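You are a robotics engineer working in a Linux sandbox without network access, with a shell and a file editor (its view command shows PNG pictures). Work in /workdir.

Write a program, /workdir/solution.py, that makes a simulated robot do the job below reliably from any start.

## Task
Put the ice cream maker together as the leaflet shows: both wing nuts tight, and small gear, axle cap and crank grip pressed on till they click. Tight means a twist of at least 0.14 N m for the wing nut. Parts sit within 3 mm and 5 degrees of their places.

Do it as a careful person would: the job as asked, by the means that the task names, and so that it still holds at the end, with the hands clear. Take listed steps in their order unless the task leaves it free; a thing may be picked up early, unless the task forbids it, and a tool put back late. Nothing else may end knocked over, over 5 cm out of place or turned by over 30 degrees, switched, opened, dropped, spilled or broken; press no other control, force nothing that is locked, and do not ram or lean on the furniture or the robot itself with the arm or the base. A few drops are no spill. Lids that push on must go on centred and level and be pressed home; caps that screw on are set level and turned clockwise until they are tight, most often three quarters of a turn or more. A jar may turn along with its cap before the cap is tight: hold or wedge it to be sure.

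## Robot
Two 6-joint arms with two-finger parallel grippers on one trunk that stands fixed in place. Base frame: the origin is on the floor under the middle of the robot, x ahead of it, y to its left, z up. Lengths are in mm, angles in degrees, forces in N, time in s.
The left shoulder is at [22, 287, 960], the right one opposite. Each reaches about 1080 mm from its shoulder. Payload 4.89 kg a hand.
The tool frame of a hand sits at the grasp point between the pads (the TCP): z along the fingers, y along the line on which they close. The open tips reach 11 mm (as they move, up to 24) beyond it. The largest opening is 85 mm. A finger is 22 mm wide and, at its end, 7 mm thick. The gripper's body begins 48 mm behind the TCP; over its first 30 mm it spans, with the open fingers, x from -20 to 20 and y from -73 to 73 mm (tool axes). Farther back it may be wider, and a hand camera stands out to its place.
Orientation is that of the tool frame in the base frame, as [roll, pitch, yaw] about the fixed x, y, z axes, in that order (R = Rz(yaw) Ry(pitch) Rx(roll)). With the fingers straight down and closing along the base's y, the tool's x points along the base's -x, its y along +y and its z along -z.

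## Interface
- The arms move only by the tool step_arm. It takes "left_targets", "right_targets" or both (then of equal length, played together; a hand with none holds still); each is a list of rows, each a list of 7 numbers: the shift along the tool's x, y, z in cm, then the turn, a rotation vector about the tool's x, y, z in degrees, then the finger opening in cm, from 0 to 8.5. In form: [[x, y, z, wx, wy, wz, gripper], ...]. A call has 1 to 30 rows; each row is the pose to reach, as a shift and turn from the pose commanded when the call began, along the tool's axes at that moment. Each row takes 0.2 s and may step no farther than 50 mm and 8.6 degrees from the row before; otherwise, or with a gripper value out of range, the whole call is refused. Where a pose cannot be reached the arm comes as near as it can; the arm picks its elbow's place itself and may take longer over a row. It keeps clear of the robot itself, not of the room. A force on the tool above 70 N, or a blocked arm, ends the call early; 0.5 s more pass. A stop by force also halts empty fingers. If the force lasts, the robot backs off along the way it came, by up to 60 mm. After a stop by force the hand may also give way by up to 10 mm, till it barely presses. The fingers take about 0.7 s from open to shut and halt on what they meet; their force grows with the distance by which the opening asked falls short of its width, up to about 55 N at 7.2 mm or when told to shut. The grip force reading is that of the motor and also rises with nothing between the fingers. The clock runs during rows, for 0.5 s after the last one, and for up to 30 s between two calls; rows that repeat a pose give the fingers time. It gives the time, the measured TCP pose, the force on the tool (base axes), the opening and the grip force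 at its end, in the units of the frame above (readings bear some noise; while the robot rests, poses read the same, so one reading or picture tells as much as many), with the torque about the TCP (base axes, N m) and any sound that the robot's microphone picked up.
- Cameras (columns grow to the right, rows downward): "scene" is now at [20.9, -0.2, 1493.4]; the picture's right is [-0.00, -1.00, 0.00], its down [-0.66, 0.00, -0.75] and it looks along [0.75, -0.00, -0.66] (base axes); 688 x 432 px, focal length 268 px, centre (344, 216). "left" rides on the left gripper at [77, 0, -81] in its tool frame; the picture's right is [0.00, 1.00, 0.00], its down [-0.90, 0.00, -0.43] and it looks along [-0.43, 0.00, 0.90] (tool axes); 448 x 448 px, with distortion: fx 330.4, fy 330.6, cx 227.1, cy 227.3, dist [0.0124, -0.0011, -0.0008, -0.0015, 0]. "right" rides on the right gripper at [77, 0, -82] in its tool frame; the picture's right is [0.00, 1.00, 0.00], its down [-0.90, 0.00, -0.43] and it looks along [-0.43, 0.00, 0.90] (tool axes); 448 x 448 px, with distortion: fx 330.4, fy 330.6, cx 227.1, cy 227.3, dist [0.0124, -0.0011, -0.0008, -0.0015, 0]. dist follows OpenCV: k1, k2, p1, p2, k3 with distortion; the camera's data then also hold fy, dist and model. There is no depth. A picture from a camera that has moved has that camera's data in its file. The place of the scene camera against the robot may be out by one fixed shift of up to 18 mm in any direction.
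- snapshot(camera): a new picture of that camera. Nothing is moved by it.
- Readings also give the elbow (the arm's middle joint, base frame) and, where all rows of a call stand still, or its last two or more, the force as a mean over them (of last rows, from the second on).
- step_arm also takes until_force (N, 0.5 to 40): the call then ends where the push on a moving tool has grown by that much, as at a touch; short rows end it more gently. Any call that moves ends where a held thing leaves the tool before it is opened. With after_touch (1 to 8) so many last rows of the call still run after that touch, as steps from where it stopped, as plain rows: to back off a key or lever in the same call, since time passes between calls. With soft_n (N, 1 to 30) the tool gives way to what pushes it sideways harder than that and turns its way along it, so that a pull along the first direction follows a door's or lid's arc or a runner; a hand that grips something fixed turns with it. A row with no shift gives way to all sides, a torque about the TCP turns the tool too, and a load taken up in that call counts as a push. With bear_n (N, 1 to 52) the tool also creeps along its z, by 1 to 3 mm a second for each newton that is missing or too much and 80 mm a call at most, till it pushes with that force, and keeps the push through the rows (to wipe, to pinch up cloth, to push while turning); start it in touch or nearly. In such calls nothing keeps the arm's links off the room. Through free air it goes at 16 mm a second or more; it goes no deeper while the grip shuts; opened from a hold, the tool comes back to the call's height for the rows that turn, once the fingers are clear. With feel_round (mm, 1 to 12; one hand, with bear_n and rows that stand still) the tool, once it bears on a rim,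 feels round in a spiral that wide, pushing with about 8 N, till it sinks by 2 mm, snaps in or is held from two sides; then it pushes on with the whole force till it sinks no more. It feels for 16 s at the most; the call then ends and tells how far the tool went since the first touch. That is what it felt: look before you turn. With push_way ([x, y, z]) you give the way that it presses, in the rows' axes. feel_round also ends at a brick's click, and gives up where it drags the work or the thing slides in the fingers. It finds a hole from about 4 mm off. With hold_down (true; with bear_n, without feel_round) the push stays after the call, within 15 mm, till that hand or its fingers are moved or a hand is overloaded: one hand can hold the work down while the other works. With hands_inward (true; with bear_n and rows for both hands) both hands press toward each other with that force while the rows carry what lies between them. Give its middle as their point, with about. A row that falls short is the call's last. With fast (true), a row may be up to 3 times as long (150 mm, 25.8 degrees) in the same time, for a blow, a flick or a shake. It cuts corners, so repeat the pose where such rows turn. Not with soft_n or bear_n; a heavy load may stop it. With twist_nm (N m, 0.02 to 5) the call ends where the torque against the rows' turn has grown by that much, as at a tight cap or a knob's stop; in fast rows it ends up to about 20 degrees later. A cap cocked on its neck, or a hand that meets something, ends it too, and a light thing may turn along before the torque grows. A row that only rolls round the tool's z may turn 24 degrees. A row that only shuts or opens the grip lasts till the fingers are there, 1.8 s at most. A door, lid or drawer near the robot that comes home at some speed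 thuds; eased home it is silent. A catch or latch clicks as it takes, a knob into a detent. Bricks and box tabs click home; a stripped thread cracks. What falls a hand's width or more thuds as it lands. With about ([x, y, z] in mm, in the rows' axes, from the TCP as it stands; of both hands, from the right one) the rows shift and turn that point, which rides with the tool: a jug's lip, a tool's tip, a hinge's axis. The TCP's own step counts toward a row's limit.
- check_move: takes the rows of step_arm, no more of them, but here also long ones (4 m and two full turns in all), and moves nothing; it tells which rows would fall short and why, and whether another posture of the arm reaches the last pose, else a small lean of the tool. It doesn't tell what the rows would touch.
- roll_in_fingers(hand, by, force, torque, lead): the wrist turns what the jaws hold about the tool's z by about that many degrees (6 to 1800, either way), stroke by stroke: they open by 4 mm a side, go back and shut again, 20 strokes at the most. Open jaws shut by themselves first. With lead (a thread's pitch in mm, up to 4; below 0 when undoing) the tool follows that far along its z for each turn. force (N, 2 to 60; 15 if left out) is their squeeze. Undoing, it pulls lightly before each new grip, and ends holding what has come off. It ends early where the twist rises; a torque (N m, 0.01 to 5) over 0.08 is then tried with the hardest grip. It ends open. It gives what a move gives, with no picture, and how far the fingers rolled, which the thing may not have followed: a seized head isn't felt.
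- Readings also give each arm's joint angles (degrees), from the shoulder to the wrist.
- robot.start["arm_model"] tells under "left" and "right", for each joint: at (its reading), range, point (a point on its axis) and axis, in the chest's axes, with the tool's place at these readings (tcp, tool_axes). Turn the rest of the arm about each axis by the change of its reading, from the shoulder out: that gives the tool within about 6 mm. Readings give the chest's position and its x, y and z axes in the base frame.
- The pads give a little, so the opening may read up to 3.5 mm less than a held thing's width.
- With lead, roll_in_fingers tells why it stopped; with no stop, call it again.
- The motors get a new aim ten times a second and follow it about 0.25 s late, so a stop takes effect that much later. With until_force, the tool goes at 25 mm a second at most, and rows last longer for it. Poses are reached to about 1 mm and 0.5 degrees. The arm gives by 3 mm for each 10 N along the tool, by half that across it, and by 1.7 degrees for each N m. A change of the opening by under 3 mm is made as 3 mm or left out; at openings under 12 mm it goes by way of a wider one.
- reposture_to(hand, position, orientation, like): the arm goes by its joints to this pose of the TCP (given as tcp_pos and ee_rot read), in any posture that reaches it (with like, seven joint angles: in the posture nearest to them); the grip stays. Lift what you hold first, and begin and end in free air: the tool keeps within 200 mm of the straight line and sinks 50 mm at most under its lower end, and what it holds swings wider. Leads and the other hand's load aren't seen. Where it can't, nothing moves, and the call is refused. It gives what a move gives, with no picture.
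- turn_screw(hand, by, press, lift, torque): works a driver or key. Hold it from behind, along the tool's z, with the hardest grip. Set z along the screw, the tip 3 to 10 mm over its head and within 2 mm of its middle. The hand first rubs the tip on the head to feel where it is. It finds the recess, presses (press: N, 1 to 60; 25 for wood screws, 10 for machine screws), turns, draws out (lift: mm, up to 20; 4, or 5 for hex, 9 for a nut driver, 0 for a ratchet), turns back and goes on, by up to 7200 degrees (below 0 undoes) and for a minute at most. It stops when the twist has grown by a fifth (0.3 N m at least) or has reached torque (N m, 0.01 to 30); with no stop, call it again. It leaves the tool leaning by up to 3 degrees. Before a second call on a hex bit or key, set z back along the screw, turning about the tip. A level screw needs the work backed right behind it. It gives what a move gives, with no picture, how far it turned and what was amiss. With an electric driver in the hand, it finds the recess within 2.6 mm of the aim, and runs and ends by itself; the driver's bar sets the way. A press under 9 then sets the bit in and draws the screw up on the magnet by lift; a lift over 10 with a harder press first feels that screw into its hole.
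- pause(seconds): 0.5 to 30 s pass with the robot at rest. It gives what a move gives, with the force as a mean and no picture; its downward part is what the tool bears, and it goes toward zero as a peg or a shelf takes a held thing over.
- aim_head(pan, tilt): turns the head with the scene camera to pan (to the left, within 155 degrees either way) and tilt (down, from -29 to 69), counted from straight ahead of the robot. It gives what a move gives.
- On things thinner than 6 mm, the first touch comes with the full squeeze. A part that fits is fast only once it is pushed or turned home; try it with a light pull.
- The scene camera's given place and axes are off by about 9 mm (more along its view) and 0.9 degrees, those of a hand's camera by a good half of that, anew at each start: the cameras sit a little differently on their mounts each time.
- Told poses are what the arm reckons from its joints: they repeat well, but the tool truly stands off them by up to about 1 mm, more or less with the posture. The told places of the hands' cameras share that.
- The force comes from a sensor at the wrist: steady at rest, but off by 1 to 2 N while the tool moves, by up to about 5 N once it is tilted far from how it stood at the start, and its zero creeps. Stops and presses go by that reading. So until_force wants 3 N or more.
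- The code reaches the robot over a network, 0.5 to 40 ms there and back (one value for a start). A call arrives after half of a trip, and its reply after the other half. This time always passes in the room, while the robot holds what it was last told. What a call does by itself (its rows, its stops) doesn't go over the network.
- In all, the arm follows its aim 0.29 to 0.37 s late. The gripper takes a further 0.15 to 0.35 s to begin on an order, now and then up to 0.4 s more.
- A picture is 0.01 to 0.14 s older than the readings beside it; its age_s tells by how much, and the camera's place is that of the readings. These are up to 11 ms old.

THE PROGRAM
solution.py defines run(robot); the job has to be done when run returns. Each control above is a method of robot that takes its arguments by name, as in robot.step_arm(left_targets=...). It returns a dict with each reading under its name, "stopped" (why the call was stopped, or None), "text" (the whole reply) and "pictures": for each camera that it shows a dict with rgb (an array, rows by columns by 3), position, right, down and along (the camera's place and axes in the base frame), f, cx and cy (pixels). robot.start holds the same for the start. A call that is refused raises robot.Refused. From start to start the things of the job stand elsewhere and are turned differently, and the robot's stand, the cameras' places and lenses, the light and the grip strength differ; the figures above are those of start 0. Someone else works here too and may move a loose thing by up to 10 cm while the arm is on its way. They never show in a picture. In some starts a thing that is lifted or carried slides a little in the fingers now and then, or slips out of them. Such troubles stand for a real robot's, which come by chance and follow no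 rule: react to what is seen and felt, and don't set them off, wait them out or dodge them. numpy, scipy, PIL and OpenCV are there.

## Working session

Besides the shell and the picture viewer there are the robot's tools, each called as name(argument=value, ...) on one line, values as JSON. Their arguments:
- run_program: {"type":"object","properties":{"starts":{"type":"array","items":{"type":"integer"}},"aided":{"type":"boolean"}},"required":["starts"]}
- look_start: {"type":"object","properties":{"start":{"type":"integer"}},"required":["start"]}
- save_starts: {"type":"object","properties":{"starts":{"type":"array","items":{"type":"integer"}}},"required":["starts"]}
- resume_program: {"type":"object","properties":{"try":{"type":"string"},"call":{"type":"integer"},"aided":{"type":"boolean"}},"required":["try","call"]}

Start 0 reads:
time: 0.0
left_tcp_pos: [542.6, 142.1, 1111.5]
left_ee_rot: [-180.0, 0.0, -180.0]
left_wrist_force: [0.0, 0.0, 0.0]
left_ft_torque: [0.0, 0.0, 0.0]
left_width: 85.3
left_gripper_force: 0.0
left_joint angles: [16.0, 6.6, 0.0, 87.6, 94.3, 90.0, 16.0]
left_elbow: [105.0, 399.9, 1381.7]
right_tcp_pos: [470.5, -382.1, 1064.1]
right_ee_rot: [-179.8, 0.1, -180.0]
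right_wrist_force: [0.0, 0.0, 0.0]
right_ft_torque: [0.0, 0.0, 0.0]
right_width: 85.3
right_gripper_force: 0.0
right_joint angles: [-13.6, -13.1, 0.0, 113.1, 100.1, 90.2, -13.5]
right_elbow: [-32.0, -391.0, 1374.1]
chest position: [-0.1, -0.0, 960.0]
chest axes: [[1.0, -0.0004, 0.0], [0.0004, 1.0, 0.0], [0.0, 0.0, 1.0]]
head pan, tilt: [-0.1, 41.6]
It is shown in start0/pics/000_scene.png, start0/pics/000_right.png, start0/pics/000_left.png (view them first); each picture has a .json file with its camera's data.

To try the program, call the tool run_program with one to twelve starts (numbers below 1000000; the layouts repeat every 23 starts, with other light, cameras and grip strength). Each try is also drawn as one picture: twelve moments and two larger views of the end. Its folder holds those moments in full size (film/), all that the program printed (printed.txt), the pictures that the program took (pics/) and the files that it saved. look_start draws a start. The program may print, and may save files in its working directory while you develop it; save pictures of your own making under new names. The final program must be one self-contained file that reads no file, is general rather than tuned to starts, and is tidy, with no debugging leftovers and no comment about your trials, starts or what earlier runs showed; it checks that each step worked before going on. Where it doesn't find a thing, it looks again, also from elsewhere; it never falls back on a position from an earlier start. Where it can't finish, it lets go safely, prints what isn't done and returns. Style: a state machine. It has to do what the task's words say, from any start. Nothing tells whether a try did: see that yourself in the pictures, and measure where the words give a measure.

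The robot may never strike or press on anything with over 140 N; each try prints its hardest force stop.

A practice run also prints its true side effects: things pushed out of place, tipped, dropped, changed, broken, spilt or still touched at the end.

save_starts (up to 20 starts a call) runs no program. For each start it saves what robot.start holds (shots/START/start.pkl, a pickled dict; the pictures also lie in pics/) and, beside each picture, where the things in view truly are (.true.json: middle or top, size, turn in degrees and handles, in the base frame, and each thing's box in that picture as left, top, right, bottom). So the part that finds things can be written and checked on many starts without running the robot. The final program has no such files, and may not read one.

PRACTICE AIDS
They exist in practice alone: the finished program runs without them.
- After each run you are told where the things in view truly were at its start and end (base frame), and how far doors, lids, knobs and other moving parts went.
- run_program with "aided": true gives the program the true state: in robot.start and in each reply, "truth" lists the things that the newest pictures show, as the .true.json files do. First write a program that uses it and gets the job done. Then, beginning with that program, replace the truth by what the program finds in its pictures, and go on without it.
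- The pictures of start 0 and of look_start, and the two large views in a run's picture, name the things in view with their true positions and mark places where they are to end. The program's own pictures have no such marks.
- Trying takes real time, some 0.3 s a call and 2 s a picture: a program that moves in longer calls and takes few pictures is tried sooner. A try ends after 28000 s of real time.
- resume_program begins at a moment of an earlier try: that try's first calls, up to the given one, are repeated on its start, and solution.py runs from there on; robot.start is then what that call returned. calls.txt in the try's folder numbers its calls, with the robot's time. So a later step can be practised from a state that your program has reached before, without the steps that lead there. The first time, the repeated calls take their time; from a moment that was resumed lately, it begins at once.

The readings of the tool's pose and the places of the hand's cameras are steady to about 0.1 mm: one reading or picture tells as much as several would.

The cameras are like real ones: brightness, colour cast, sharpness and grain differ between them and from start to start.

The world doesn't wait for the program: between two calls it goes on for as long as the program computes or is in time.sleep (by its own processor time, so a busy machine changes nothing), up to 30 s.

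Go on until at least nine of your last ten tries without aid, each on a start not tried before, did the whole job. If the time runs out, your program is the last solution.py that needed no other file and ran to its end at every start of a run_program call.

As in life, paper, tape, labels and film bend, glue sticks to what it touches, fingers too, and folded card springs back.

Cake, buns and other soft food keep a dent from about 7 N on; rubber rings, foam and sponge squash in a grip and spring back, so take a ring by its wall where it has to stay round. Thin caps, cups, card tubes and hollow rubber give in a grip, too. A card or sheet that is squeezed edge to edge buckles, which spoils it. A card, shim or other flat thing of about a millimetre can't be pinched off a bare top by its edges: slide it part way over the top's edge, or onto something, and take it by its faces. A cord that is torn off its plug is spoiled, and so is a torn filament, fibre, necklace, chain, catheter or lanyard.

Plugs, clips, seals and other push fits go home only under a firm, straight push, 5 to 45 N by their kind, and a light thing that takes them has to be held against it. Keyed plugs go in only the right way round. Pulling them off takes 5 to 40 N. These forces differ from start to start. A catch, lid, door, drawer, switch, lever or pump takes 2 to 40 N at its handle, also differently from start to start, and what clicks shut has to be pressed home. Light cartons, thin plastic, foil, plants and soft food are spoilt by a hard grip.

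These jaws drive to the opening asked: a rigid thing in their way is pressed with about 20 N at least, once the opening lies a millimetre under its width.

```bash
cd /workdir; ls -laR . | head -50; nproc; free -g; python3 -c "import numpy, scipy, cv2, PIL; print(numpy.__version__, scipy.__version__, cv2.__version__, PIL.__version__)"; pip list 2>/dev/null
```

```text
.:
total 16
drwxr-xr-x  4 agent agent 4096 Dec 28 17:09 .
drwxr-xr-x 22 root  root  4096 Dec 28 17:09 ..
drwxr-xr-x  2 agent agent 4096 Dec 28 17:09 pics
drwxr-xr-x  3 agent agent 4096 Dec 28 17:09 start0

./pics:
total 8
drwxr-xr-x 2 agent agent 4096 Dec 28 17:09 .
drwxr-xr-x 4 agent agent 4096 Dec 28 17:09 ..

./start0:
total 12
drwxr-xr-x 3 agent agent 4096 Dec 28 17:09 .
drwxr-xr-x 4 agent agent 4096 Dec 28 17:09 ..
drwxr-xr-x 2 agent agent 4096 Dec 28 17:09 pics

./start0/pics:
total 1056
drwxr-xr-x 2 agent agent   4096 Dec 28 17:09 .
drwxr-xr-x 3 agent agent   4096 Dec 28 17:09 ..
-rw-r--r-- 1 agent agent    273 Jan  1  1970 000_left.json
-rw-r--r-- 1 agent agent 249588 Jan  1  1970 000_left.png
-rw-r--r-- 1 agent agent    275 Jan  1  1970 000_right.json
-rw-r--r-- 1 agent agent 297928 Jan  1  1970 000_right.png
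-rw-r--r-- 1 agent agent    192 Jan  1  1970 000_scene.json
-rw-r--r-- 1 agent agent 510513 Jan  1  1970 000_scene.png
2
               total        used        free      shared  buff/cache   available
Mem:               3           0           3           0           0           3
Swap:              0           0           0
2.3.5 1.16.1 4.12.0 12.3.0
```

View /workdir/start0/pics/000_scene.png

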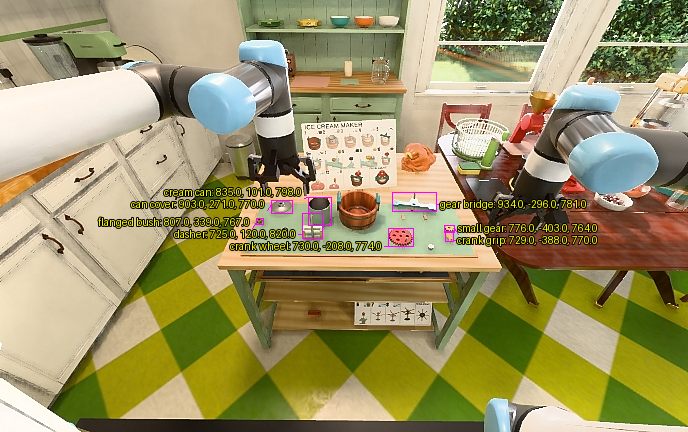

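View /workdir/start0/pics/000_right.png

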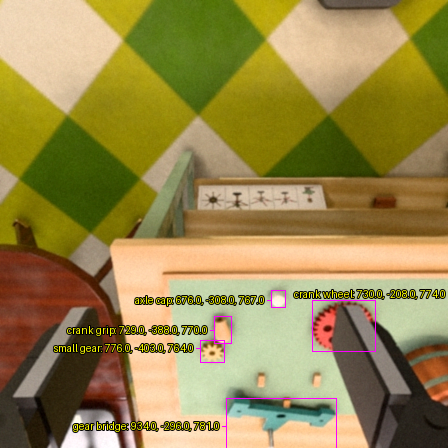

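View /workdir/start0/pics/000_left.png

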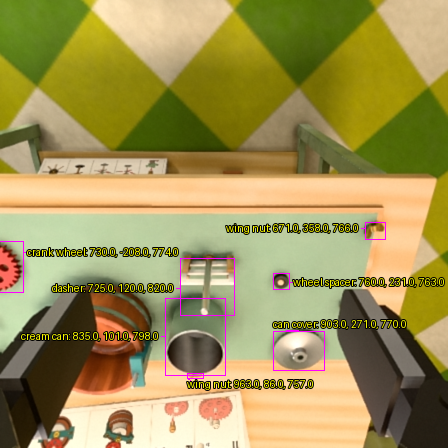

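save_starts(starts=[0,1,2,3,4,5,6,7,8,9,10,11,12,13,14,15,16,17,18,19])

```text
shots/0: start.pkl, pics/000_scene.true.json, pics/000_right.true.json, pics/000_left.true.json
shots/1: start.pkl, pics/000_scene.true.json, pics/000_right.true.json, pics/000_left.true.json
shots/2: start.pkl, pics/000_scene.true.json, pics/000_right.true.json, pics/000_left.true.json
shots/3: start.pkl, pics/000_scene.true.json, pics/000_right.true.json, pics/000_left.true.json
shots/4: start.pkl, pics/000_scene.true.json, pics/000_right.true.json, pics/000_left.true.json
shots/5: start.pkl, pics/000_scene.true.json, pics/000_right.true.json, pics/000_left.true.json
shots/6: start.pkl, pics/000_scene.true.json, pics/000_right.true.json, pics/000_left.true.json
shots/7: start.pkl, pics/000_scene.true.json, pics/000_right.true.json, pics/000_left.true.json
shots/8: start.pkl, pics/000_scene.true.json, pics/000_right.true.json, pics/000_left.true.json
shots/9: start.pkl, pics/000_scene.true.json, pics/000_right.true.json, pics/000_left.true.json
shots/10: start.pkl, pics/000_scene.true.json, pics/000_right.true.json, pics/000_left.true.json
shots/11: start.pkl, pics/000_scene.true.json, pics/000_right.true.json, pics/000_left.true.json
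shots/12: start.pkl, pics/000_scene.true.json, pics/000_right.true.json, pics/000_left.true.json
shots/13: start.pkl, pics/000_scene.true.json, pics/000_right.true.json, pics/000_left.true.json
shots/14: start.pkl, pics/000_scene.true.json, pics/000_right.true.json, pics/000_left.true.json
shots/15: start.pkl, pics/000_scene.true.json, pics/000_right.true.json, pics/000_left.true.json
shots/16: start.pkl, pics/000_scene.true.json, pics/000_right.true.json, pics/000_left.true.json
shots/17: start.pkl, pics/000_scene.true.json, pics/000_right.true.json, pics/000_left.true.json
shots/18: start.pkl, pics/000_scene.true.json, pics/000_right.true.json, pics/000_left.true.json
shots/19: start.pkl, pics/000_scene.true.json, pics/000_right.true.json, pics/000_left.true.json
```

```bash
cd /workdir; for f in shots/0/pics/*.true.json; do echo $f; cat $f; echo; done; python3 -c "
import pickle
s=pickle.load(open('shots/0/start.pkl','rb'))
for k,v in s.items():
    if k=='pictures':
        for c,p in v.items(): print(c,{a:(b if a!='rgb' else b.shape) for a,b in p.items()})
    else: print(k,':',v)
"
```

```text
shots/0/pics/000_left.true.json
{"time_s": 0.0, "things": [{"name": "cream can", "centre": [835.0, 101.0, 798.0], "size": [85.0, 85.0, 78.0], "yaw": 164.0, "tilt": 0, "foot_top_z": [759.0, 837.0], "box": [165, 298, 225, 375]}, {"name": "dasher", "centre": [725.0, 120.0, 820.0], "size": [73.0, 10.0, 121.0], "yaw": -90.0, "tilt": 0, "foot_top_z": [759.0, 880.0], "box": [180, 258, 234, 315]}, {"name": "can cover", "centre": [903.0, 271.0, 770.0], "size": [88.0, 88.0, 22.0], "yaw": 144.0, "tilt": 0, "foot_top_z": [759.0, 780.0], "box": [273, 331, 324, 370]}, {"name": "gear bridge", "centre": [934.0, -296.0, 781.0], "size": [176.0, 97.0, 39.0], "yaw": -104.0, "tilt": 14, "foot_top_z":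 [746.0, 816.0]}, {"name": "flanged bush", "centre": [807.0, 339.0, 767.0], "size": [24.0, 24.0, 17.0], "yaw": -130.0, "tilt": 0, "foot_top_z": [759.0, 776.0]}, {"name": "wheel spacer", "centre": [760.0, 231.0, 763.0], "size": [24.0, 24.0, 9.0], "yaw": -124.0, "tilt": 0, "foot_top_z": [759.0, 768.0], "box": [273, 273, 289, 289]}, {"name": "crank wheel", "centre": [730.0, -208.0, 774.0], "size": [89.0, 89.0, 30.0], "yaw": 116.0, "tilt": 0, "foot_top_z": [759.0, 789.0], "box": [-1, 241, 23, 292]}, {"name": "wing nut", "centre": [963.0, 86.0, 757.0], "size": [33.0, 14.0, 18.0], "yaw": -134.0, "tilt": 90, "foot_top_z": [750.0, 764.0], "box": [187, 373, 203, 378]}, {"name": "wing nut", "centre": [671.0, 358.0, 766.0], "size": [33.0, 14.0, 18.0], "yaw": 107.0, "tilt": 90, "foot_top_z": [753.0, 778.0], "box": [365, 222, 385, 239]}, {"name": "small gear", "centre": [776.0, -403.0, 764.0], "size": [34.0, 35.0, 10.0], "yaw": -1.0, "tilt": 0, "foot_top_z": [759.0, 769.0]}, {"name": "axle cap", "centre": [676.0, -308.0, 767.0], "size": [18.0, 18.0, 16.0], "yaw": -26.0, "tilt": 0, "foot_top_z": [759.0, 775.0]}, {"name": "crank grip", "centre": [729.0, -388.0, 770.0], "size": [23.0, 23.0, 36.0], "yaw": -91.0, "tilt": 85, "foot_top_z": [753.0, 787.0]}]}
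shots/0/pics/000_right.true.json
{"time_s": 0.0, "things": [{"name": "cream can", "centre": [835.0, 101.0, 798.0], "size": [85.0, 85.0, 78.0], "yaw": 164.0, "tilt": 0, "foot_top_z": [759.0, 837.0]}, {"name": "dasher", "centre": [725.0, 120.0, 820.0], "size": [73.0, 10.0, 121.0], "yaw": -90.0, "tilt": 0, "foot_top_z": [759.0, 880.0]}, {"name": "can cover", "centre": [903.0, 271.0, 770.0], "size": [88.0, 88.0, 22.0], "yaw": 144.0, "tilt": 0, "foot_top_z": [759.0, 780.0]}, {"name": "gear bridge", "centre": [934.0, -296.0, 781.0], "size": [176.0, 97.0, 39.0], "yaw": -104.0, "tilt": 14, "foot_top_z": [746.0, 816.0], "box": [226, 398, 336, 449]}, {"name": "flanged bush", "centre": [807.0, 339.0, 767.0], "size": [24.0, 24.0, 17.0], "yaw": -130.0, "tilt": 0, "foot_top_z": [759.0, 776.0]}, {"name": "wheel spacer", "centre": [760.0, 231.0, 763.0], "size": [24.0, 24.0, 9.0], "yaw": -124.0, "tilt": 0, "foot_top_z": [759.0, 768.0]}, {"name": "crank wheel", "centre": [730.0, -208.0, 774.0], "size": [89.0, 89.0, 30.0], "yaw": 116.0, "tilt": 0, "foot_top_z": [759.0, 789.0], "box": [312, 300, 375, 351]}, {"name": "wing nut", "centre": [963.0, 86.0, 757.0], "size": [33.0, 14.0, 18.0], "yaw": -134.0, "tilt": 90, "foot_top_z": [750.0, 764.0]}, {"name": "wing nut", "centre": [671.0, 358.0, 766.0], "size": [33.0, 14.0, 18.0], "yaw": 107.0, "tilt": 90, "foot_top_z": [753.0, 778.0]}, {"name": "small gear", "centre": [776.0, -403.0, 764.0], "size": [34.0, 35.0, 10.0], "yaw": -1.0, "tilt": 0, "foot_top_z": [759.0, 769.0], "box": [200, 340, 224, 362]}, {"name": "axle cap", "centre": [676.0, -308.0, 767.0], "size": [18.0, 18.0, 16.0], "yaw": -26.0, "tilt": 0, "foot_top_z": [759.0, 775.0], "box": [271, 290, 285, 307]}, {"name": "crank grip", "centre": [729.0, -388.0, 770.0], "size": [23.0, 23.0, 36.0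], "yaw": -91.0, "tilt": 85, "foot_top_z": [753.0, 787.0], "box": [214, 316, 231, 343]}]}
shots/0/pics/000_scene.true.json
{"time_s": 0.0, "things": [{"name": "cream can", "centre": [835.0, 101.0, 798.0], "size": [85.0, 85.0, 78.0], "yaw": 164.0, "tilt": 0, "foot_top_z": [759.0, 837.0], "box": [308, 197, 331, 225]}, {"name": "dasher", "centre": [725.0, 120.0, 820.0], "size": [73.0, 10.0, 121.0], "yaw": -90.0, "tilt": 0, "foot_top_z": [759.0, 880.0], "box": [302, 213, 322, 238]}, {"name": "can cover", "centre": [903.0, 271.0, 770.0], "size": [88.0, 88.0, 22.0], "yaw": 144.0, "tilt": 0, "foot_top_z": [759.0, 780.0], "box": [271, 200, 292, 213]}, {"name": "gear bridge", "centre": [934.0, -296.0, 781.0], "size": [176.0, 97.0, 39.0], "yaw": -104.0, "tilt": 14, "foot_top_z": [746.0, 816.0], "box": [392, 192, 436, 211]}, {"name": "flanged bush", "centre": [807.0, 339.0, 767.0], "size": [24.0, 24.0, 17.0], "yaw": -130.0, "tilt": 0, "foot_top_z": [759.0, 776.0], "box": [256, 218, 263, 224]}, {"name": "wheel spacer", "centre": [760.0, 231.0, 763.0], "size": [24.0, 24.0, 9.0], "yaw": -124.0, "tilt": 0, "foot_top_z": [759.0, 768.0]}, {"name": "crank wheel", "centre": [730.0, -208.0, 774.0], "size": [89.0, 89.0, 30.0], "yaw": 116.0, "tilt": 0, "foot_top_z": [759.0, 789.0], "box": [388, 228, 413, 246]}, {"name": "wing nut", "centre": [963.0, 86.0, 757.0], "size": [33.0, 14.0, 18.0], "yaw": -134.0, "tilt": 90, "foot_top_z": [750.0, 764.0]}, {"name": "wing nut", "centre": [671.0, 358.0, 766.0], "size": [33.0, 14.0, 18.0], "yaw": 107.0, "tilt": 90, "foot_top_z": [753.0, 778.0]}, {"name": "small gear", "centre": [776.0, -403.0, 764.0], "size": [34.0, 35.0, 10.0], "yaw": -1.0, "tilt": 0, "foot_top_z": [759.0, 769.0], "box": [444, 225, 454, 232]}, {"name": "axle cap", "centre": [676.0, -308.0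, 767.0], "size": [18.0, 18.0, 16.0], "yaw": -26.0, "tilt": 0, "foot_top_z": [759.0, 775.0]}, {"name": "crank grip", "centre": [729.0, -388.0, 770.0], "size": [23.0, 23.0, 36.0], "yaw": -91.0, "tilt": 85, "foot_top_z": [753.0, 787.0], "box": [445, 231, 453, 241]}]}
stopped : None
text : time: 0.0
left_tcp_pos: [542.6, 142.1, 1111.5]
left_ee_rot: [-180.0, 0.0, -180.0]
left_wrist_force: [0.0, 0.0, 0.0]
left_ft_torque: [0.0, 0.0, 0.0]
left_width: 85.3
left_gripper_force: 0.0
left_joint angles: [16.0, 6.6, 0.0, 87.6, 94.3, 90.0, 16.0]
left_elbow: [105.0, 399.9, 1381.7]
right_tcp_pos: [470.5, -382.1, 1064.1]
right_ee_rot: [-179.8, 0.1, -180.0]
right_wrist_force: [0.0, 0.0, 0.0]
right_ft_torque: [0.0, 0.0, 0.0]
right_width: 85.3
right_gripper_force: 0.0
right_joint angles: [-13.6, -13.1, 0.0, 113.1, 100.1, 90.2, -13.5]
right_elbow: [-32.0, -391.0, 1374.1]
chest position: [-0.1, -0.0, 960.0]
chest axes: [[1.0, -0.0004, 0.0], [0.0004, 1.0, 0.0], [0.0, 0.0, 1.0]]
head pan, tilt: [-0.1, 41.6]
time : 0.0
left_tcp_pos : [542.6, 142.1, 1111.5]
left_ee_rot : [-180.0, 0.0, -180.0]
left_wrist_force : [0.0, 0.0, 0.0]
left_ft_torque : [0.0, 0.0, 0.0]
left_width : 85.3
left_gripper_force : 0.0
left_joint angles : [16.0, 6.6, 0.0, 87.6, 94.3, 90.0, 16.0]
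left_elbow : [105.0, 399.9, 1381.7]
right_tcp_pos : [470.5, -382.1, 1064.1]
right_ee_rot : [-179.8, 0.1, -180.0]
right_wrist_force : [0.0, 0.0, 0.0]
right_ft_torque : [0.0, 0.0, 0.0]
right_width : 85.3
right_gripper_force : 0.0
right_joint angles : [-13.6, -13.1, 0.0, 113.1, 100.1, 90.2, -13.5]
right_elbow : [-32.0, -391.0, 1374.1]
chest position : [-0.1, -0.0, 960.0]
chest axes : [[1.0, -0.0004, 0.0], [0.0004, 1.0, 0.0], [0.0, 0.0, 1.0]]
head pan, tilt : [-0.1, 41.6]
scene {'position': array([ 2.0900e+01, -2.0000e-01,  1.4934e+03]), 'right': array([-0.0024, -1.    ,  0.    ]), 'down': array([-0.6645,  0.0016, -0.7473]), 'along': array([ 0.7473, -0.0018, -0.6645]), 'f': 268.4, 'cx': 344.0, 'cy': 216.0, 'age_s': 0.028, 'rgb': (432, 688, 3)}
right {'position': array([ 393. , -381.8, 1145.8]), 'right': array([-4.0e-04,  1.0e+00, -2.4e-03]), 'down': array([0.9018, 0.0014, 0.4322]), 'along': array([ 0.4322, -0.002 , -0.9018]), 'f': 330.4, 'cx': 227.1, 'cy': 227.3, 'fy': 330.6, 'dist': array([ 0.0124, -0.0011, -0.0008, -0.0015,  0.    ]), 'model': 'radial', 'age_s': 0.036, 'rgb': (448, 448, 3)}
left {'position': array([ 465.5,  142.4, 1192.8]), 'right': array([-9.e-04,  1.e+00,  2.e-04]), 'down': array([9.022e-01, 7.000e-04, 4.313e-01]), 'along': array([ 4.313e-01,  6.000e-04, -9.022e-01]), 'f': 330.4, 'cx': 227.1, 'cy': 227.3, 'fy': 330.6, 'dist': array([ 0.0124, -0.0011, -0.0008, -0.0015,  0.    ]), 'model': 'radial', 'age_s': 0.031, 'rgb': (448, 448, 3)}
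arm_model : {'left': {'at': [15.97, 6.63, 0.0, 87.56, 94.25, 89.97, 15.98], 'range': [[-170.0, 170.0], [-95.0, 112.0], [0.0, 0.0], [2.0, 164.0], [-66.0, 273.0], [-170.0, 170.0], [-175.0, 175.0]], 'point': [[60.0, 420.0, 0.0], [22.0, 287.3, 0.0], [22.0, 287.3, 0.0], [105.3, 399.8, 422.2], [481.2, 292.2, 393.5], [446.2, 170.1, 393.5], [542.4, 142.5, 293.6]], 'axis': [[0.0, 0.0, -1.0], [0.2751, 0.9614, 0.0], [0.0, 0.0, 0.0], [0.2751, 0.9614, 0.0], [-0.2751, -0.9614, 0.0], [0.9614, -0.2751, 0.001], [-0.0008, 0.0007, 1.0]], 'slides': [False, False, False, False, False, False, False], 'tcp': [542.6, 142.4, 151.5], 'tool_axes': [[-1.0, -0.0002, -0.0008], [-0.0002, 1.0, -0.0007], [0.0008, -0.0007, -1.0]]}, 'right': {'at': [-13.56, -13.1, 0.0, 113.1, 100.14, 90.17, -13.54], 'range': [[-170.0, 170.0], [-95.0, 112.0], [0.0, 0.0], [2.0, 164.0], [-66.0, 273.0], [-170.0, 170.0], [-175.0, 175.0]], 'point': [[60.0, -420.0, 0.0], [92.4, -285.9, 0.0], [92.4, -285.9, 0.0], [-32.0, -390.6, 413.9], [343.3, -481.1, 345.9], [373.1, -357.7, 345.9], [470.4, -381.5, 246.1]], 'axis': [[0.0, 0.0, 1.0], [0.2345, 0.9721, 0.0], [0.0, 0.0, 0.0], [0.2345, 0.9721, 0.0], [-0.2345, -0.9721, 0.0], [-0.9721, 0.2345, -0.0024], [0.0017, -0.0034, -1.0]], 'slides': [False, False, False, False, False, False, False], 'tcp': [470.7, -382.0, 104.1], 'tool_axes': [[-1.0, 0.0004, -0.0017], [0.0004, 1.0, -0.0034], [0.0017, -0.0034, -1.0]]}}
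```

```bash
cd /workdir; mkdir -p dev; cat > dev/mont.py <<'E'
import sys,cv2,numpy as np
def mont(ims,cols):
    h=max(i.shape[0] for i in ims); w=max(i.shape[1] for i in ims)
    rows=(len(ims)+cols-1)//cols
    o=np.zeros((rows*h,cols*w,3),np.uint8)
    for k,i in enumerate(ims):
        o[k//cols*h:k//cols*h+i.shape[0],k%cols*w:k%cols*w+i.shape[1]]=i
    return o
if __name__=='__main__':
    out=sys.argv[1]; cols=int(sys.argv[2]); sc=float(sys.argv[3])
    ims=[]
    for f in sys.argv[4:]:
        i=cv2.imread(f); i=cv2.resize(i,None,fx=sc,fy=sc,interpolation=cv2.INTER_CUBIC if sc>1 else cv2.INTER_AREA)
        cv2.putText(i,f.split('/')[-1][:-4],(3,14),0,0.5,(255,0,255),1)
        ims.append(i)
    cv2.imwrite(out,mont(ims,cols))
E
python3 - <<'E'
import cv2,sys
sys.path.insert(0,'dev')
from mont import mont
ims=[]
for s in range(12):
    i=cv2.imread(f'shots/{s}/pics/000_scene.png')[105:285,204:514]
    i=cv2.resize(i,None,fx=2,fy=2,interpolation=cv2.INTER_CUBIC); cv2.putText(i,str(s),(3,24),0,0.8,(255,0,255),2)
    ims.append(i)
cv2.imwrite('dev/m.png',mont(ims,3))
E
python3 - <<'E'
import json,glob
T={}
for s in range(20):
    d={}
    for f in sorted(glob.glob(f'shots/{s}/pics/*.true.json')):
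        for t in json.load(open(f))['things']:
            d[(t['name'],tuple(t['centre']))]=t
    for (n,c),t in d.items(): T.setdefault(n,[]).append((s,t))
for n,l in T.items():
    print(n)
    for s,t in l: print('  ',s,[int(x) for x in t['centre']],[int(x) for x in t['size']],t['yaw'],t['tilt'],t['foot_top_z'],{k:v for k,v in t.items() if k not in('name','centre','size','yaw','tilt','foot_top_z','box')} or '')
E
```

```text
cream can
   0 [835, 101, 798] [85, 85, 78] 164.0 0 [759.0, 837.0] 
   1 [811, 177, 798] [85, 85, 78] 73.0 0 [759.0, 837.0] 
   2 [920, 70, 798] [85, 85, 78] -90.0 0 [759.0, 837.0] 
   3 [920, 120, 798] [85, 85, 78] -90.0 0 [759.0, 837.0] 
   4 [837, 172, 798] [85, 85, 78] 26.0 0 [759.0, 837.0] 
   5 [832, 148, 798] [85, 85, 78] -19.0 0 [759.0, 837.0] 
   6 [891, 204, 798] [85, 85, 78] -166.0 0 [759.0, 837.0] 
   7 [899, 158, 798] [85, 85, 78] -24.0 0 [759.0, 837.0] 
   8 [964, 231, 798] [85, 85, 78] 69.0 0 [759.0, 837.0] 
   9 [812, 108, 798] [85, 85, 78] -102.0 0 [759.0, 837.0] 
   10 [932, 305, 798] [85, 85, 78] -83.0 0 [759.0, 837.0] 
   11 [920, 220, 798] [85, 85, 78] -90.0 0 [759.0, 837.0] 
   12 [920, 170, 798] [85, 85, 78] -90.0 0 [759.0, 837.0] 
   13 [938, 321, 798] [85, 85, 78] 114.0 0 [759.0, 837.0] 
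   14 [870, 270, 798] [85, 85, 78] -90.0 0 [759.0, 837.0] 
   15 [950, 277, 798] [85, 85, 78] 11.0 0 [759.0, 837.0] 
   16 [926, 116, 798] [85, 85, 78] 75.0 0 [759.0, 837.0] 
   17 [833, 86, 798] [85, 85, 78] 54.0 0 [759.0, 837.0] 
   18 [854, 265, 798] [85, 85, 78] 12.0 0 [759.0, 837.0] 
   19 [841, 171, 798] [85, 85, 78] 7.0 0 [759.0, 837.0] 
dasher
   0 [725, 120, 820] [73, 10, 121] -90.0 0 [759.0, 880.0] 
   1 [725, 170, 820] [73, 10, 121] -90.0 0 [759.0, 880.0] 
   2 [775, 70, 820] [73, 10, 121] -90.0 0 [759.0, 880.0] 
   3 [775, 120, 820] [73, 10, 121] -90.0 0 [759.0, 880.0] 
   4 [725, 170, 820] [73, 10, 121] -90.0 0 [759.0, 880.0] 
   5 [725, 120, 820] [73, 10, 121] -90.0 0 [759.0, 880.0] 
   6 [775, 220, 820] [73, 10, 121] -90.0 0 [759.0, 880.0] 
   7 [725, 170, 820] [73, 10, 121] -90.0 0 [759.0, 880.0] 
   8 [775, 220, 820] [73, 10, 121] -90.0 0 [759.0, 880.0] 
   9 [725, 120, 820] [73, 10, 121] -90.0 0 [759.0, 880.0] 
   10 [725, 270, 820] [73, 10, 121] -90.0 0 [759.0, 880.0] 
   11 [775, 220, 820] [73, 10, 121] -90.0 0 [759.0, 880.0] 
   12 [775, 170, 820] [73, 10, 121] -90.0 0 [759.0, 880.0] 
   13 [725, 270, 820] [73, 10, 121] -90.0 0 [759.0, 880.0] 
   14 [725, 270, 820] [73, 10, 121] -90.0 0 [759.0, 880.0] 
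   15 [775, 270, 820] [73, 10, 121] -90.0 0 [759.0, 880.0] 
   16 [725, 120, 820] [73, 10, 121] -90.0 0 [759.0, 880.0] 
   17 [725, 70, 820] [73, 10, 121] -90.0 0 [759.0, 880.0] 
   18 [725, 270, 820] [73, 10, 121] -90.0 0 [759.0, 880.0] 
   19 [725, 170, 820] [73, 10, 121] -90.0 0 [759.0, 880.0] 
can cover
   0 [903, 271, 770] [88, 88, 22] 144.0 0 [759.0, 780.0] 
   1 [718, 411, 770] [88, 88, 22] 102.0 0 [759.0, 780.0] 
   2 [920, 190, 770] [88, 88, 22] -90.0 0 [759.0, 780.0] 
   3 [920, 240, 770] [88, 88, 22] -90.0 0 [759.0, 780.0] 
   4 [870, 290, 770] [88, 88, 22] -90.0 0 [759.0, 780.0] 
   5 [877, 336, 770] [88, 88, 22] -125.0 0 [759.0, 780.0] 
   6 [916, 435, 770] [88, 88, 22] -130.0 0 [759.0, 780.0] 
   7 [892, 381, 770] [88, 88, 22] -101.0 0 [759.0, 780.0] 
   8 [827, 473, 769] [88, 88, 22] 179.0 14 [748.0, 790.0] 
   9 [891, 293, 770] [88, 88, 22] 45.0 0 [759.0, 780.0] 
   10 [852, 484, 770] [88, 88, 22] -10.0 0 [759.0, 780.0] 
   11 [912, 444, 770] [88, 88, 22] -161.0 0 [759.0, 780.0] 
   12 [920, 290, 770] [88, 88, 22] -90.0 0 [759.0, 780.0] 
   13 [865, 501, 770] [88, 88, 22] 92.0 0 [759.0, 780.0] 
   14 [846, 401, 770] [88, 88, 22] 92.0 0 [759.0, 780.0] 
   15 [945, 408, 770] [88, 88, 22] 154.0 0 [759.0, 780.0] 
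   16 [898, 232, 770] [88, 88, 22] 96.0 0 [759.0, 780.0] 
   17 [842, 227, 770] [88, 88, 22] -6.0 0 [759.0, 780.0] 
   18 [896, 487, 770] [88, 88, 22] -48.0 0 [759.0, 780.0] 
   19 [794, 397, 770] [88, 88, 22] 106.0 0 [759.0, 780.0] 
gear bridge
   0 [934, -296, 781] [176, 97, 39] -104.0 14 [746.0, 816.0] 
   1 [890, -309, 782] [176, 97, 39] -33.0 5 [755.0, 810.0] 
   2 [931, -355, 786] [176, 97, 39] 103.0 5 [759.0, 814.0] 
   3 [947, -342, 782] [176, 97, 39] -152.0 6 [753.0, 811.0] 
   4 [861, -230, 786] [176, 97, 39] -90.0 0 [767.0, 806.0] 
   5 [864, -255, 787] [176, 97, 39] 94.0 5 [759.0, 815.0] 
   6 [911, -180, 786] [176, 97, 39] -90.0 0 [767.0, 806.0] 
   7 [851, -286, 786] [176, 97, 39] 56.0 6 [759.0, 813.0] 
   8 [952, -245, 781] [176, 97, 39] -163.0 5 [753.0, 810.0] 
   9 [880, -255, 787] [176, 97, 39] -145.0 5 [759.0, 814.0] 
   10 [887, -142, 786] [176, 97, 39] -25.0 9 [759.0, 813.0] 
   11 [911, -180, 786] [176, 97, 39] -90.0 0 [767.0, 806.0] 
   12 [916, -319, 783] [176, 97, 39] -116.0 5 [755.0, 810.0] 
   13 [824, -231, 783] [176, 97, 39] 88.0 3 [759.0, 808.0] 
   14 [896, -141, 786] [176, 97, 39] -76.0 4 [759.0, 813.0] 
   15 [940, -155, 786] [176, 97, 39] 107.0 5 [758.0, 814.0] 
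   16 [863, -388, 783] [176, 97, 39] 129.0 4 [757.0, 808.0] 
   17 [928, -392, 781] [176, 97, 39] -108.0 7 [754.0, 808.0] 
   18 [890, -191, 783] [176, 97, 39] -35.0 5 [755.0, 811.0] 
   19 [867, -204, 786] [176, 97, 39] -110.0 0 [767.0, 806.0] 
flanged bush
   0 [807, 339, 767] [24, 24, 17] -130.0 0 [759.0, 776.0] 
   1 [869, 402, 767] [24, 24, 17] -23.0 0 [759.0, 776.0] 
   2 [897, 278, 767] [24, 24, 17] -171.0 0 [759.0, 776.0] 
   3 [812, 394, 761] [24, 24, 17] 2.0 90 [745.0, 777.0] 
   4 [791, 411, 767] [24, 24, 17] 78.0 0 [759.0, 776.0] 
   5 [752, 207, 767] [24, 24, 17] -7.0 0 [759.0, 776.0] 
   6 [905, 318, 767] [24, 24, 17] -40.0 0 [759.0, 776.0] 
   7 [806, 441, 758] [24, 24, 17] -104.0 0 [750.0, 767.0] 
   8 [887, 338, 767] [24, 24, 17] -13.0 0 [759.0, 776.0] 
   9 [770, 268, 767] [24, 24, 17] 149.0 0 [759.0, 776.0] 
   10 [867, 394, 767] [24, 24, 17] -61.0 0 [759.0, 776.0] 
   11 [924, 335, 767] [24, 24, 17] -174.0 0 [759.0, 776.0] 
   12 [894, 395, 767] [24, 24, 17] -12.0 0 [759.0, 776.0] 
   13 [739, 403, 767] [24, 24, 17] -73.0 0 [759.0, 776.0] 
   15 [847, 393, 767] [24, 24, 17] -76.0 0 [759.0, 776.0] 
   16 [792, 217, 767] [24, 24, 17] -180.0 0 [759.0, 776.0] 
   17 [747, 335, 758] [24, 24, 17] -24.0 0 [750.0, 767.0] 
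   18 [737, 502, 767] [24, 24, 17] -64.0 0 [759.0, 776.0] 
   19 [873, 274, 767] [24, 24, 17] 81.0 0 [759.0, 776.0] 
wheel spacer
   0 [760, 231, 763] [24, 24, 9] -124.0 0 [759.0, 768.0] 
   1 [742, 280, 763] [24, 24, 9] -176.0 0 [759.0, 768.0] 
   2 [800, 315, 763] [24, 24, 9] 24.0 0 [759.0, 768.0] 
   3 [897, 345, 763] [24, 24, 9] 112.0 0 [759.0, 768.0] 
   5 [783, 328, 763] [24, 24, 9] -114.0 0 [759.0, 768.0] 
   6 [815, 415, 763] [24, 24, 9] 12.0 0 [759.0, 768.0] 
   7 [711, 389, 763] [24, 24, 9] 123.0 0 [759.0, 768.0] 
   8 [931, 379, 763] [24, 24, 9] 44.0 0 [759.0, 768.0] 
   9 [721, 397, 754] [24, 24, 9] 13.0 0 [750.0, 759.0] 
   10 [756, 476, 763] [24, 24, 9] -176.0 0 [759.0, 768.0] 
   11 [819, 374, 763] [24, 24, 9] -173.0 0 [759.0, 768.0] 
   12 [823, 394, 763] [24, 24, 9] 37.0 0 [759.0, 768.0] 
   13 [788, 532, 754] [24, 24, 9] 66.0 0 [750.0, 759.0] 
   14 [759, 417, 763] [24, 24, 9] 139.0 0 [759.0, 768.0] 
   15 [773, 440, 763] [24, 24, 9] 25.0 0 [759.0, 768.0] 
   16 [878, 313, 763] [24, 24, 9] 66.0 0 [759.0, 768.0] 
   17 [801, 307, 763] [24, 24, 9] -173.0 0 [759.0, 768.0] 
   18 [738, 416, 763] [24, 24, 9] 159.0 0 [759.0, 768.0] 
   19 [713, 395, 763] [24, 24, 9] -3.0 0 [759.0, 768.0] 
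crank wheel
   0 [730, -208, 774] [89, 89, 30] 116.0 0 [759.0, 789.0] 
   1 [690, -46, 774] [89, 89, 30] 83.0 0 [759.0, 789.0] 
   2 [765, -280, 774] [89, 89, 30] -90.0 0 [759.0, 789.0] 
   3 [751, -245, 774] [89, 89, 30] 61.0 0 [759.0, 789.0] 
   4 [715, -180, 774] [89, 89, 30] -90.0 0 [759.0, 789.0] 
   5 [715, -230, 774] [89, 89, 30] -90.0 0 [759.0, 789.0] 
   6 [793, -104, 774] [89, 89, 30] -16.0 0 [759.0, 789.0] 
   7 [680, -126, 774] [89, 89, 30] -17.0 0 [759.0, 789.0] 
   8 [738, -1, 774] [89, 89, 30] 121.0 0 [759.0, 789.0] 
   9 [686, -204, 774] [89, 89, 30] -99.0 0 [759.0, 789.0] 
   10 [694, -38, 774] [89, 89, 30] -105.0 0 [759.0, 789.0] 
   11 [785, -120, 774] [89, 89, 30] 78.0 0 [759.0, 789.0] 
   12 [730, -130, 774] [89, 89, 30] -133.0 0 [759.0, 789.0] 
   13 [691, -83, 774] [89, 89, 30] 141.0 0 [759.0, 789.0] 
   14 [688, -155, 774] [89, 89, 30] 114.0 0 [759.0, 789.0] 
   15 [765, -80, 774] [89, 89, 30] -90.0 0 [759.0, 789.0] 
   16 [764, -200, 774] [89, 89, 30] 163.0 0 [759.0, 789.0] 
   17 [697, -211, 774] [89, 89, 30] 178.0 0 [759.0, 789.0] 
   18 [681, 14, 774] [89, 89, 30] 147.0 0 [759.0, 789.0] 
   19 [682, -222, 774] [89, 89, 30] -40.0 0 [759.0, 789.0] 
wing nut
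   0 [963, 86, 757] [33, 14, 18] -134.0 90 [750.0, 764.0] 
   0 [671, 358, 766] [33, 14, 18] 107.0 90 [753.0, 778.0] 
   1 [693, 73, 766] [33, 14, 18] -154.0 90 [759.0, 773.0] 
   1 [651, 323, 766] [33, 14, 18] -54.0 90 [759.0, 773.0] 
   2 [730, 109, 766] [33, 14, 18] -151.0 90 [759.0, 773.0] 
   2 [664, 291, 756] [33, 14, 18] 34.0 121 [745.0, 767.0] 
   3 [739, 96, 766] [33, 14, 18] -25.0 90 [759.0, 773.0] 
   3 [680, 163, 759] [33, 14, 18] 117.0 0 [750.0, 768.0] 
   4 [728, 88, 766] [33, 14, 18] -145.0 90 [759.0, 773.0] 
   4 [644, 173, 768] [33, 14, 18] -49.0 0 [759.0, 777.0] 
   5 [734, 32, 766] [33, 14, 18] -137.0 90 [754.0, 777.0] 
   5 [628, 213, 761] [33, 14, 18] 8.0 21 [746.0, 775.0] 
   6 [964, 334, 766] [33, 14, 18] -177.0 90 [759.0, 773.0] 
   6 [680, 407, 757] [33, 14, 18] -96.0 90 [750.0, 764.0] 
   7 [954, 276, 757] [33, 14, 18] 122.0 90 [750.0, 764.0] 
   7 [628, 244, 761] [33, 14, 18] -173.0 18 [746.0, 775.0] 
   8 [826, 204, 766] [33, 14, 18] -111.0 90 [759.0, 773.0] 
   8 [681, 417, 758] [33, 14, 18] -80.0 145 [747.0, 770.0] 
   9 [920, 158, 766] [33, 14, 18] -173.0 90 [759.0, 773.0] 
   9 [673, 335, 766] [33, 14, 18] -63.0 90 [759.0, 773.0] 
   10 [950, 393, 757] [33, 14, 18] -17.0 86 [744.0, 770.0] 
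   10 [651, 443, 766] [33, 14, 18] 83.0 90 [759.0, 773.0] 
   11 [809, 235, 766] [33, 14, 18] 36.0 90 [759.0, 773.0] 
   11 [745, 450, 766] [33, 14, 18] -4.0 90 [759.0, 773.0] 
   12 [723, 260, 766] [33, 14, 18] 165.0 90 [759.0, 773.0] 
   13 [688, 308, 766] [33, 14, 18] -164.0 90 [759.0, 773.0] 
   13 [655, 424, 766] [33, 14, 18] 140.0 90 [759.0, 773.0] 
   14 [729, 344, 766] [33, 14, 18] 71.0 90 [759.0, 773.0] 
   14 [628, 328, 760] [33, 14, 18] 144.0 10 [748.0, 772.0] 
   15 [836, 220, 766] [33, 14, 18] -39.0 90 [759.0, 773.0] 
   15 [701, 424, 766] [33, 14, 18] -114.0 90 [759.0, 773.0] 
   16 [760, 89, 766] [33, 14, 18] 76.0 90 [759.0, 773.0] 
   16 [648, 341, 766] [33, 14, 18] -179.0 90 [759.0, 773.0] 
   17 [954, 203, 757] [33, 14, 18] 61.0 90 [750.0, 764.0] 
   17 [661, 220, 766] [33, 14, 18] -95.0 90 [759.0, 773.0] 
   18 [678, 242, 766] [33, 14, 18] -59.0 90 [759.0, 773.0] 
   18 [642, 285, 768] [33, 14, 18] -180.0 0 [759.0, 777.0] 
   19 [688, 303, 766] [33, 14, 18] -8.0 90 [759.0, 773.0] 
   19 [658, 399, 766] [33, 14, 18] -132.0 90 [759.0, 773.0] 
small gear
   0 [776, -403, 764] [34, 35, 10] -1.0 0 [759.0, 769.0] 
   1 [745, -290, 764] [34, 35, 10] -90.0 0 [759.0, 769.0] 
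   2 [812, -361, 764] [34, 35, 10] -62.0 0 [759.0, 769.0] 
   3 [888, -433, 764] [34, 35, 10] -129.0 0 [759.0, 769.0] 
   4 [833, -382, 764] [34, 35, 10] -162.0 0 [759.0, 769.0] 
   5 [873, -385, 764] [34, 35, 10] -138.0 0 [759.0, 769.0] 
   6 [841, -326, 764] [34, 35, 10] -1.0 0 [759.0, 769.0] 
   7 [745, -290, 764] [34, 35, 10] -90.0 0 [759.0, 769.0] 
   8 [887, -332, 764] [34, 35, 10] 109.0 0 [759.0, 769.0] 
   9 [777, -402, 764] [34, 35, 10] 116.0 0 [759.0, 769.0] 
   10 [840, -271, 764] [34, 35, 10] -18.0 0 [759.0, 769.0] 
   11 [821, -265, 764] [34, 35, 10] -123.0 0 [759.0, 769.0] 
   12 [811, -303, 764] [34, 35, 10] 149.0 0 [759.0, 769.0] 
   13 [944, -167, 763] [34, 35, 10] -5.0 31 [749.0, 776.0] 
   14 [778, -266, 764] [34, 35, 10] -33.0 0 [759.0, 769.0] 
   15 [883, -265, 764] [34, 35, 10] 84.0 0 [759.0, 769.0] 
   16 [784, -418, 764] [34, 35, 10] -26.0 0 [759.0, 769.0] 
   17 [781, -432, 764] [34, 35, 10] 49.0 0 [759.0, 769.0] 
   18 [743, -277, 764] [34, 35, 10] -148.0 0 [759.0, 769.0] 
   19 [812, -346, 764] [34, 35, 10] -169.0 0 [759.0, 769.0] 
axle cap
   0 [676, -308, 767] [18, 18, 16] -26.0 0 [759.0, 775.0] 
   1 [680, -285, 767] [18, 18, 16] -90.0 0 [759.0, 775.0] 
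   2 [730, -385, 767] [18, 18, 16] -90.0 0 [759.0, 775.0] 
   3 [730, -335, 767] [18, 18, 16] -90.0 0 [759.0, 775.0] 
   4 [680, -285, 767] [18, 18, 16] -90.0 0 [759.0, 775.0] 
   5 [665, -328, 767] [18, 18, 16] -73.0 0 [759.0, 775.0] 
   6 [710, -273, 767] [18, 18, 16] -19.0 0 [759.0, 775.0] 
   7 [680, -285, 767] [18, 18, 16] -90.0 0 [759.0, 775.0] 
   8 [714, -216, 767] [18, 18, 16] -14.0 0 [759.0, 775.0] 
   9 [680, -335, 767] [18, 18, 16] -90.0 0 [759.0, 775.0] 
   10 [666, -124, 767] [18, 18, 16] -35.0 0 [759.0, 775.0] 
   11 [721, -272, 767] [18, 18, 16] -90.0 0 [759.0, 775.0] 
   12 [711, -231, 767] [18, 18, 16] -133.0 0 [759.0, 775.0] 
   13 [680, -185, 767] [18, 18, 16] -90.0 0 [759.0, 775.0] 
   14 [736, 155, 767] [18, 18, 16] -20.0 0 [759.0, 775.0] 
   15 [716, -160, 767] [18, 18, 16] 81.0 0 [759.0, 775.0] 
   16 [680, -335, 767] [18, 18, 16] -90.0 0 [759.0, 775.0] 
   17 [670, -374, 767] [18, 18, 16] -41.0 0 [759.0, 775.0] 
   18 [662, -94, 767] [18, 18, 16] 45.0 0 [759.0, 775.0] 
   19 [668, -317, 767] [18, 18, 16] -145.0 0 [759.0, 775.0] 
crank grip
   0 [729, -388, 770] [23, 23, 36] -91.0 85 [753.0, 787.0] 
   1 [734, -227, 770] [23, 23, 36] -55.0 86 [757.0, 783.0] 
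   2 [760, -455, 777] [23, 23, 36] -90.0 0 [759.0, 795.0] 
   3 [764, -394, 770] [23, 23, 36] -54.0 86 [757.0, 783.0] 
   4 [700, -329, 770] [23, 23, 36] 176.0 86 [757.0, 783.0] 
   5 [690, -407, 770] [23, 23, 36] 89.0 85 [753.0, 787.0] 
   6 [781, -202, 770] [23, 23, 36] 18.0 86 [757.0, 783.0] 
   7 [730, -368, 770] [23, 23, 36] -32.0 86 [757.0, 783.0] 
   8 [771, -268, 770] [23, 23, 36] -46.0 86 [757.0, 783.0] 
   9 [728, -324, 770] [23, 23, 36] 30.0 86 [757.0, 783.0] 
   10 [709, -221, 770] [23, 23, 36] -94.0 86 [757.0, 783.0] 
   11 [768, -294, 770] [23, 23, 36] 148.0 86 [757.0, 783.0] 
   12 [760, -355, 777] [23, 23, 36] -90.0 0 [759.0, 795.0] 
   13 [689, 23, 770] [23, 23, 36] 35.0 86 [757.0, 783.0] 
   14 [710, -255, 777] [23, 23, 36] -90.0 0 [759.0, 795.0] 
   15 [773, -184, 770] [23, 23, 36] -43.0 86 [757.0, 783.0] 
   16 [727, -340, 770] [23, 23, 36] -124.0 86 [757.0, 783.0] 
   17 [680, -458, 770] [23, 23, 36] 31.0 86 [757.0, 783.0] 
   18 [788, -43, 770] [23, 23, 36] -43.0 86 [757.0, 783.0] 
   19 [726, -110, 770] [23, 23, 36] -90.0 86 [757.0, 783.0] 
ice cream maker work board
   1 [790, 0, 774] [840, 300, 49] -90.0 0 [750.0, 799.0] 
   4 [790, 0, 774] [840, 300, 49] -90.0 0 [750.0, 799.0] 
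   7 [790, 0, 774] [840, 300, 49] -90.0 0 [750.0, 799.0] 
   9 [790, -50, 774] [840, 300, 49] -90.0 0 [750.0, 799.0] 
   10 [790, 100, 774] [840, 300, 49] -90.0 0 [750.0, 799.0] 
   12 [840, 0, 774] [840, 300, 49] -90.0 0 [750.0, 799.0] 
   13 [790, 100, 774] [840, 300, 49] -90.0 0 [750.0, 799.0] 
   14 [790, 100, 774] [840, 300, 49] -90.0 0 [750.0, 799.0] 
   17 [790, -100, 774] [840, 300, 49] -90.0 0 [750.0, 799.0] 
   19 [790, 0, 774] [840, 300, 49] -90.0 0 [750.0, 799.0] 
ice cream maker tub
   1 [840, 0, 824] [165, 156, 130] -90.0 0 [759.0, 889.0] 
   4 [840, 0, 824] [165, 156, 130] -90.0 0 [759.0, 889.0] 
   7 [840, 0, 824] [165, 156, 130] -90.0 0 [759.0, 889.0] 
   9 [840, -50, 824] [165, 156, 130] -90.0 0 [759.0, 889.0] 
   10 [840, 100, 824] [165, 156, 130] -90.0 0 [759.0, 889.0] 
   12 [890, 0, 824] [165, 156, 130] -90.0 0 [759.0, 889.0] 
   13 [840, 100, 824] [165, 156, 130] -90.0 0 [759.0, 889.0] 
   14 [840, 100, 824] [165, 156, 130] -90.0 0 [759.0, 889.0] 
   19 [840, 0, 824] [165, 156, 130] -90.0 0 [759.0, 889.0] 
```

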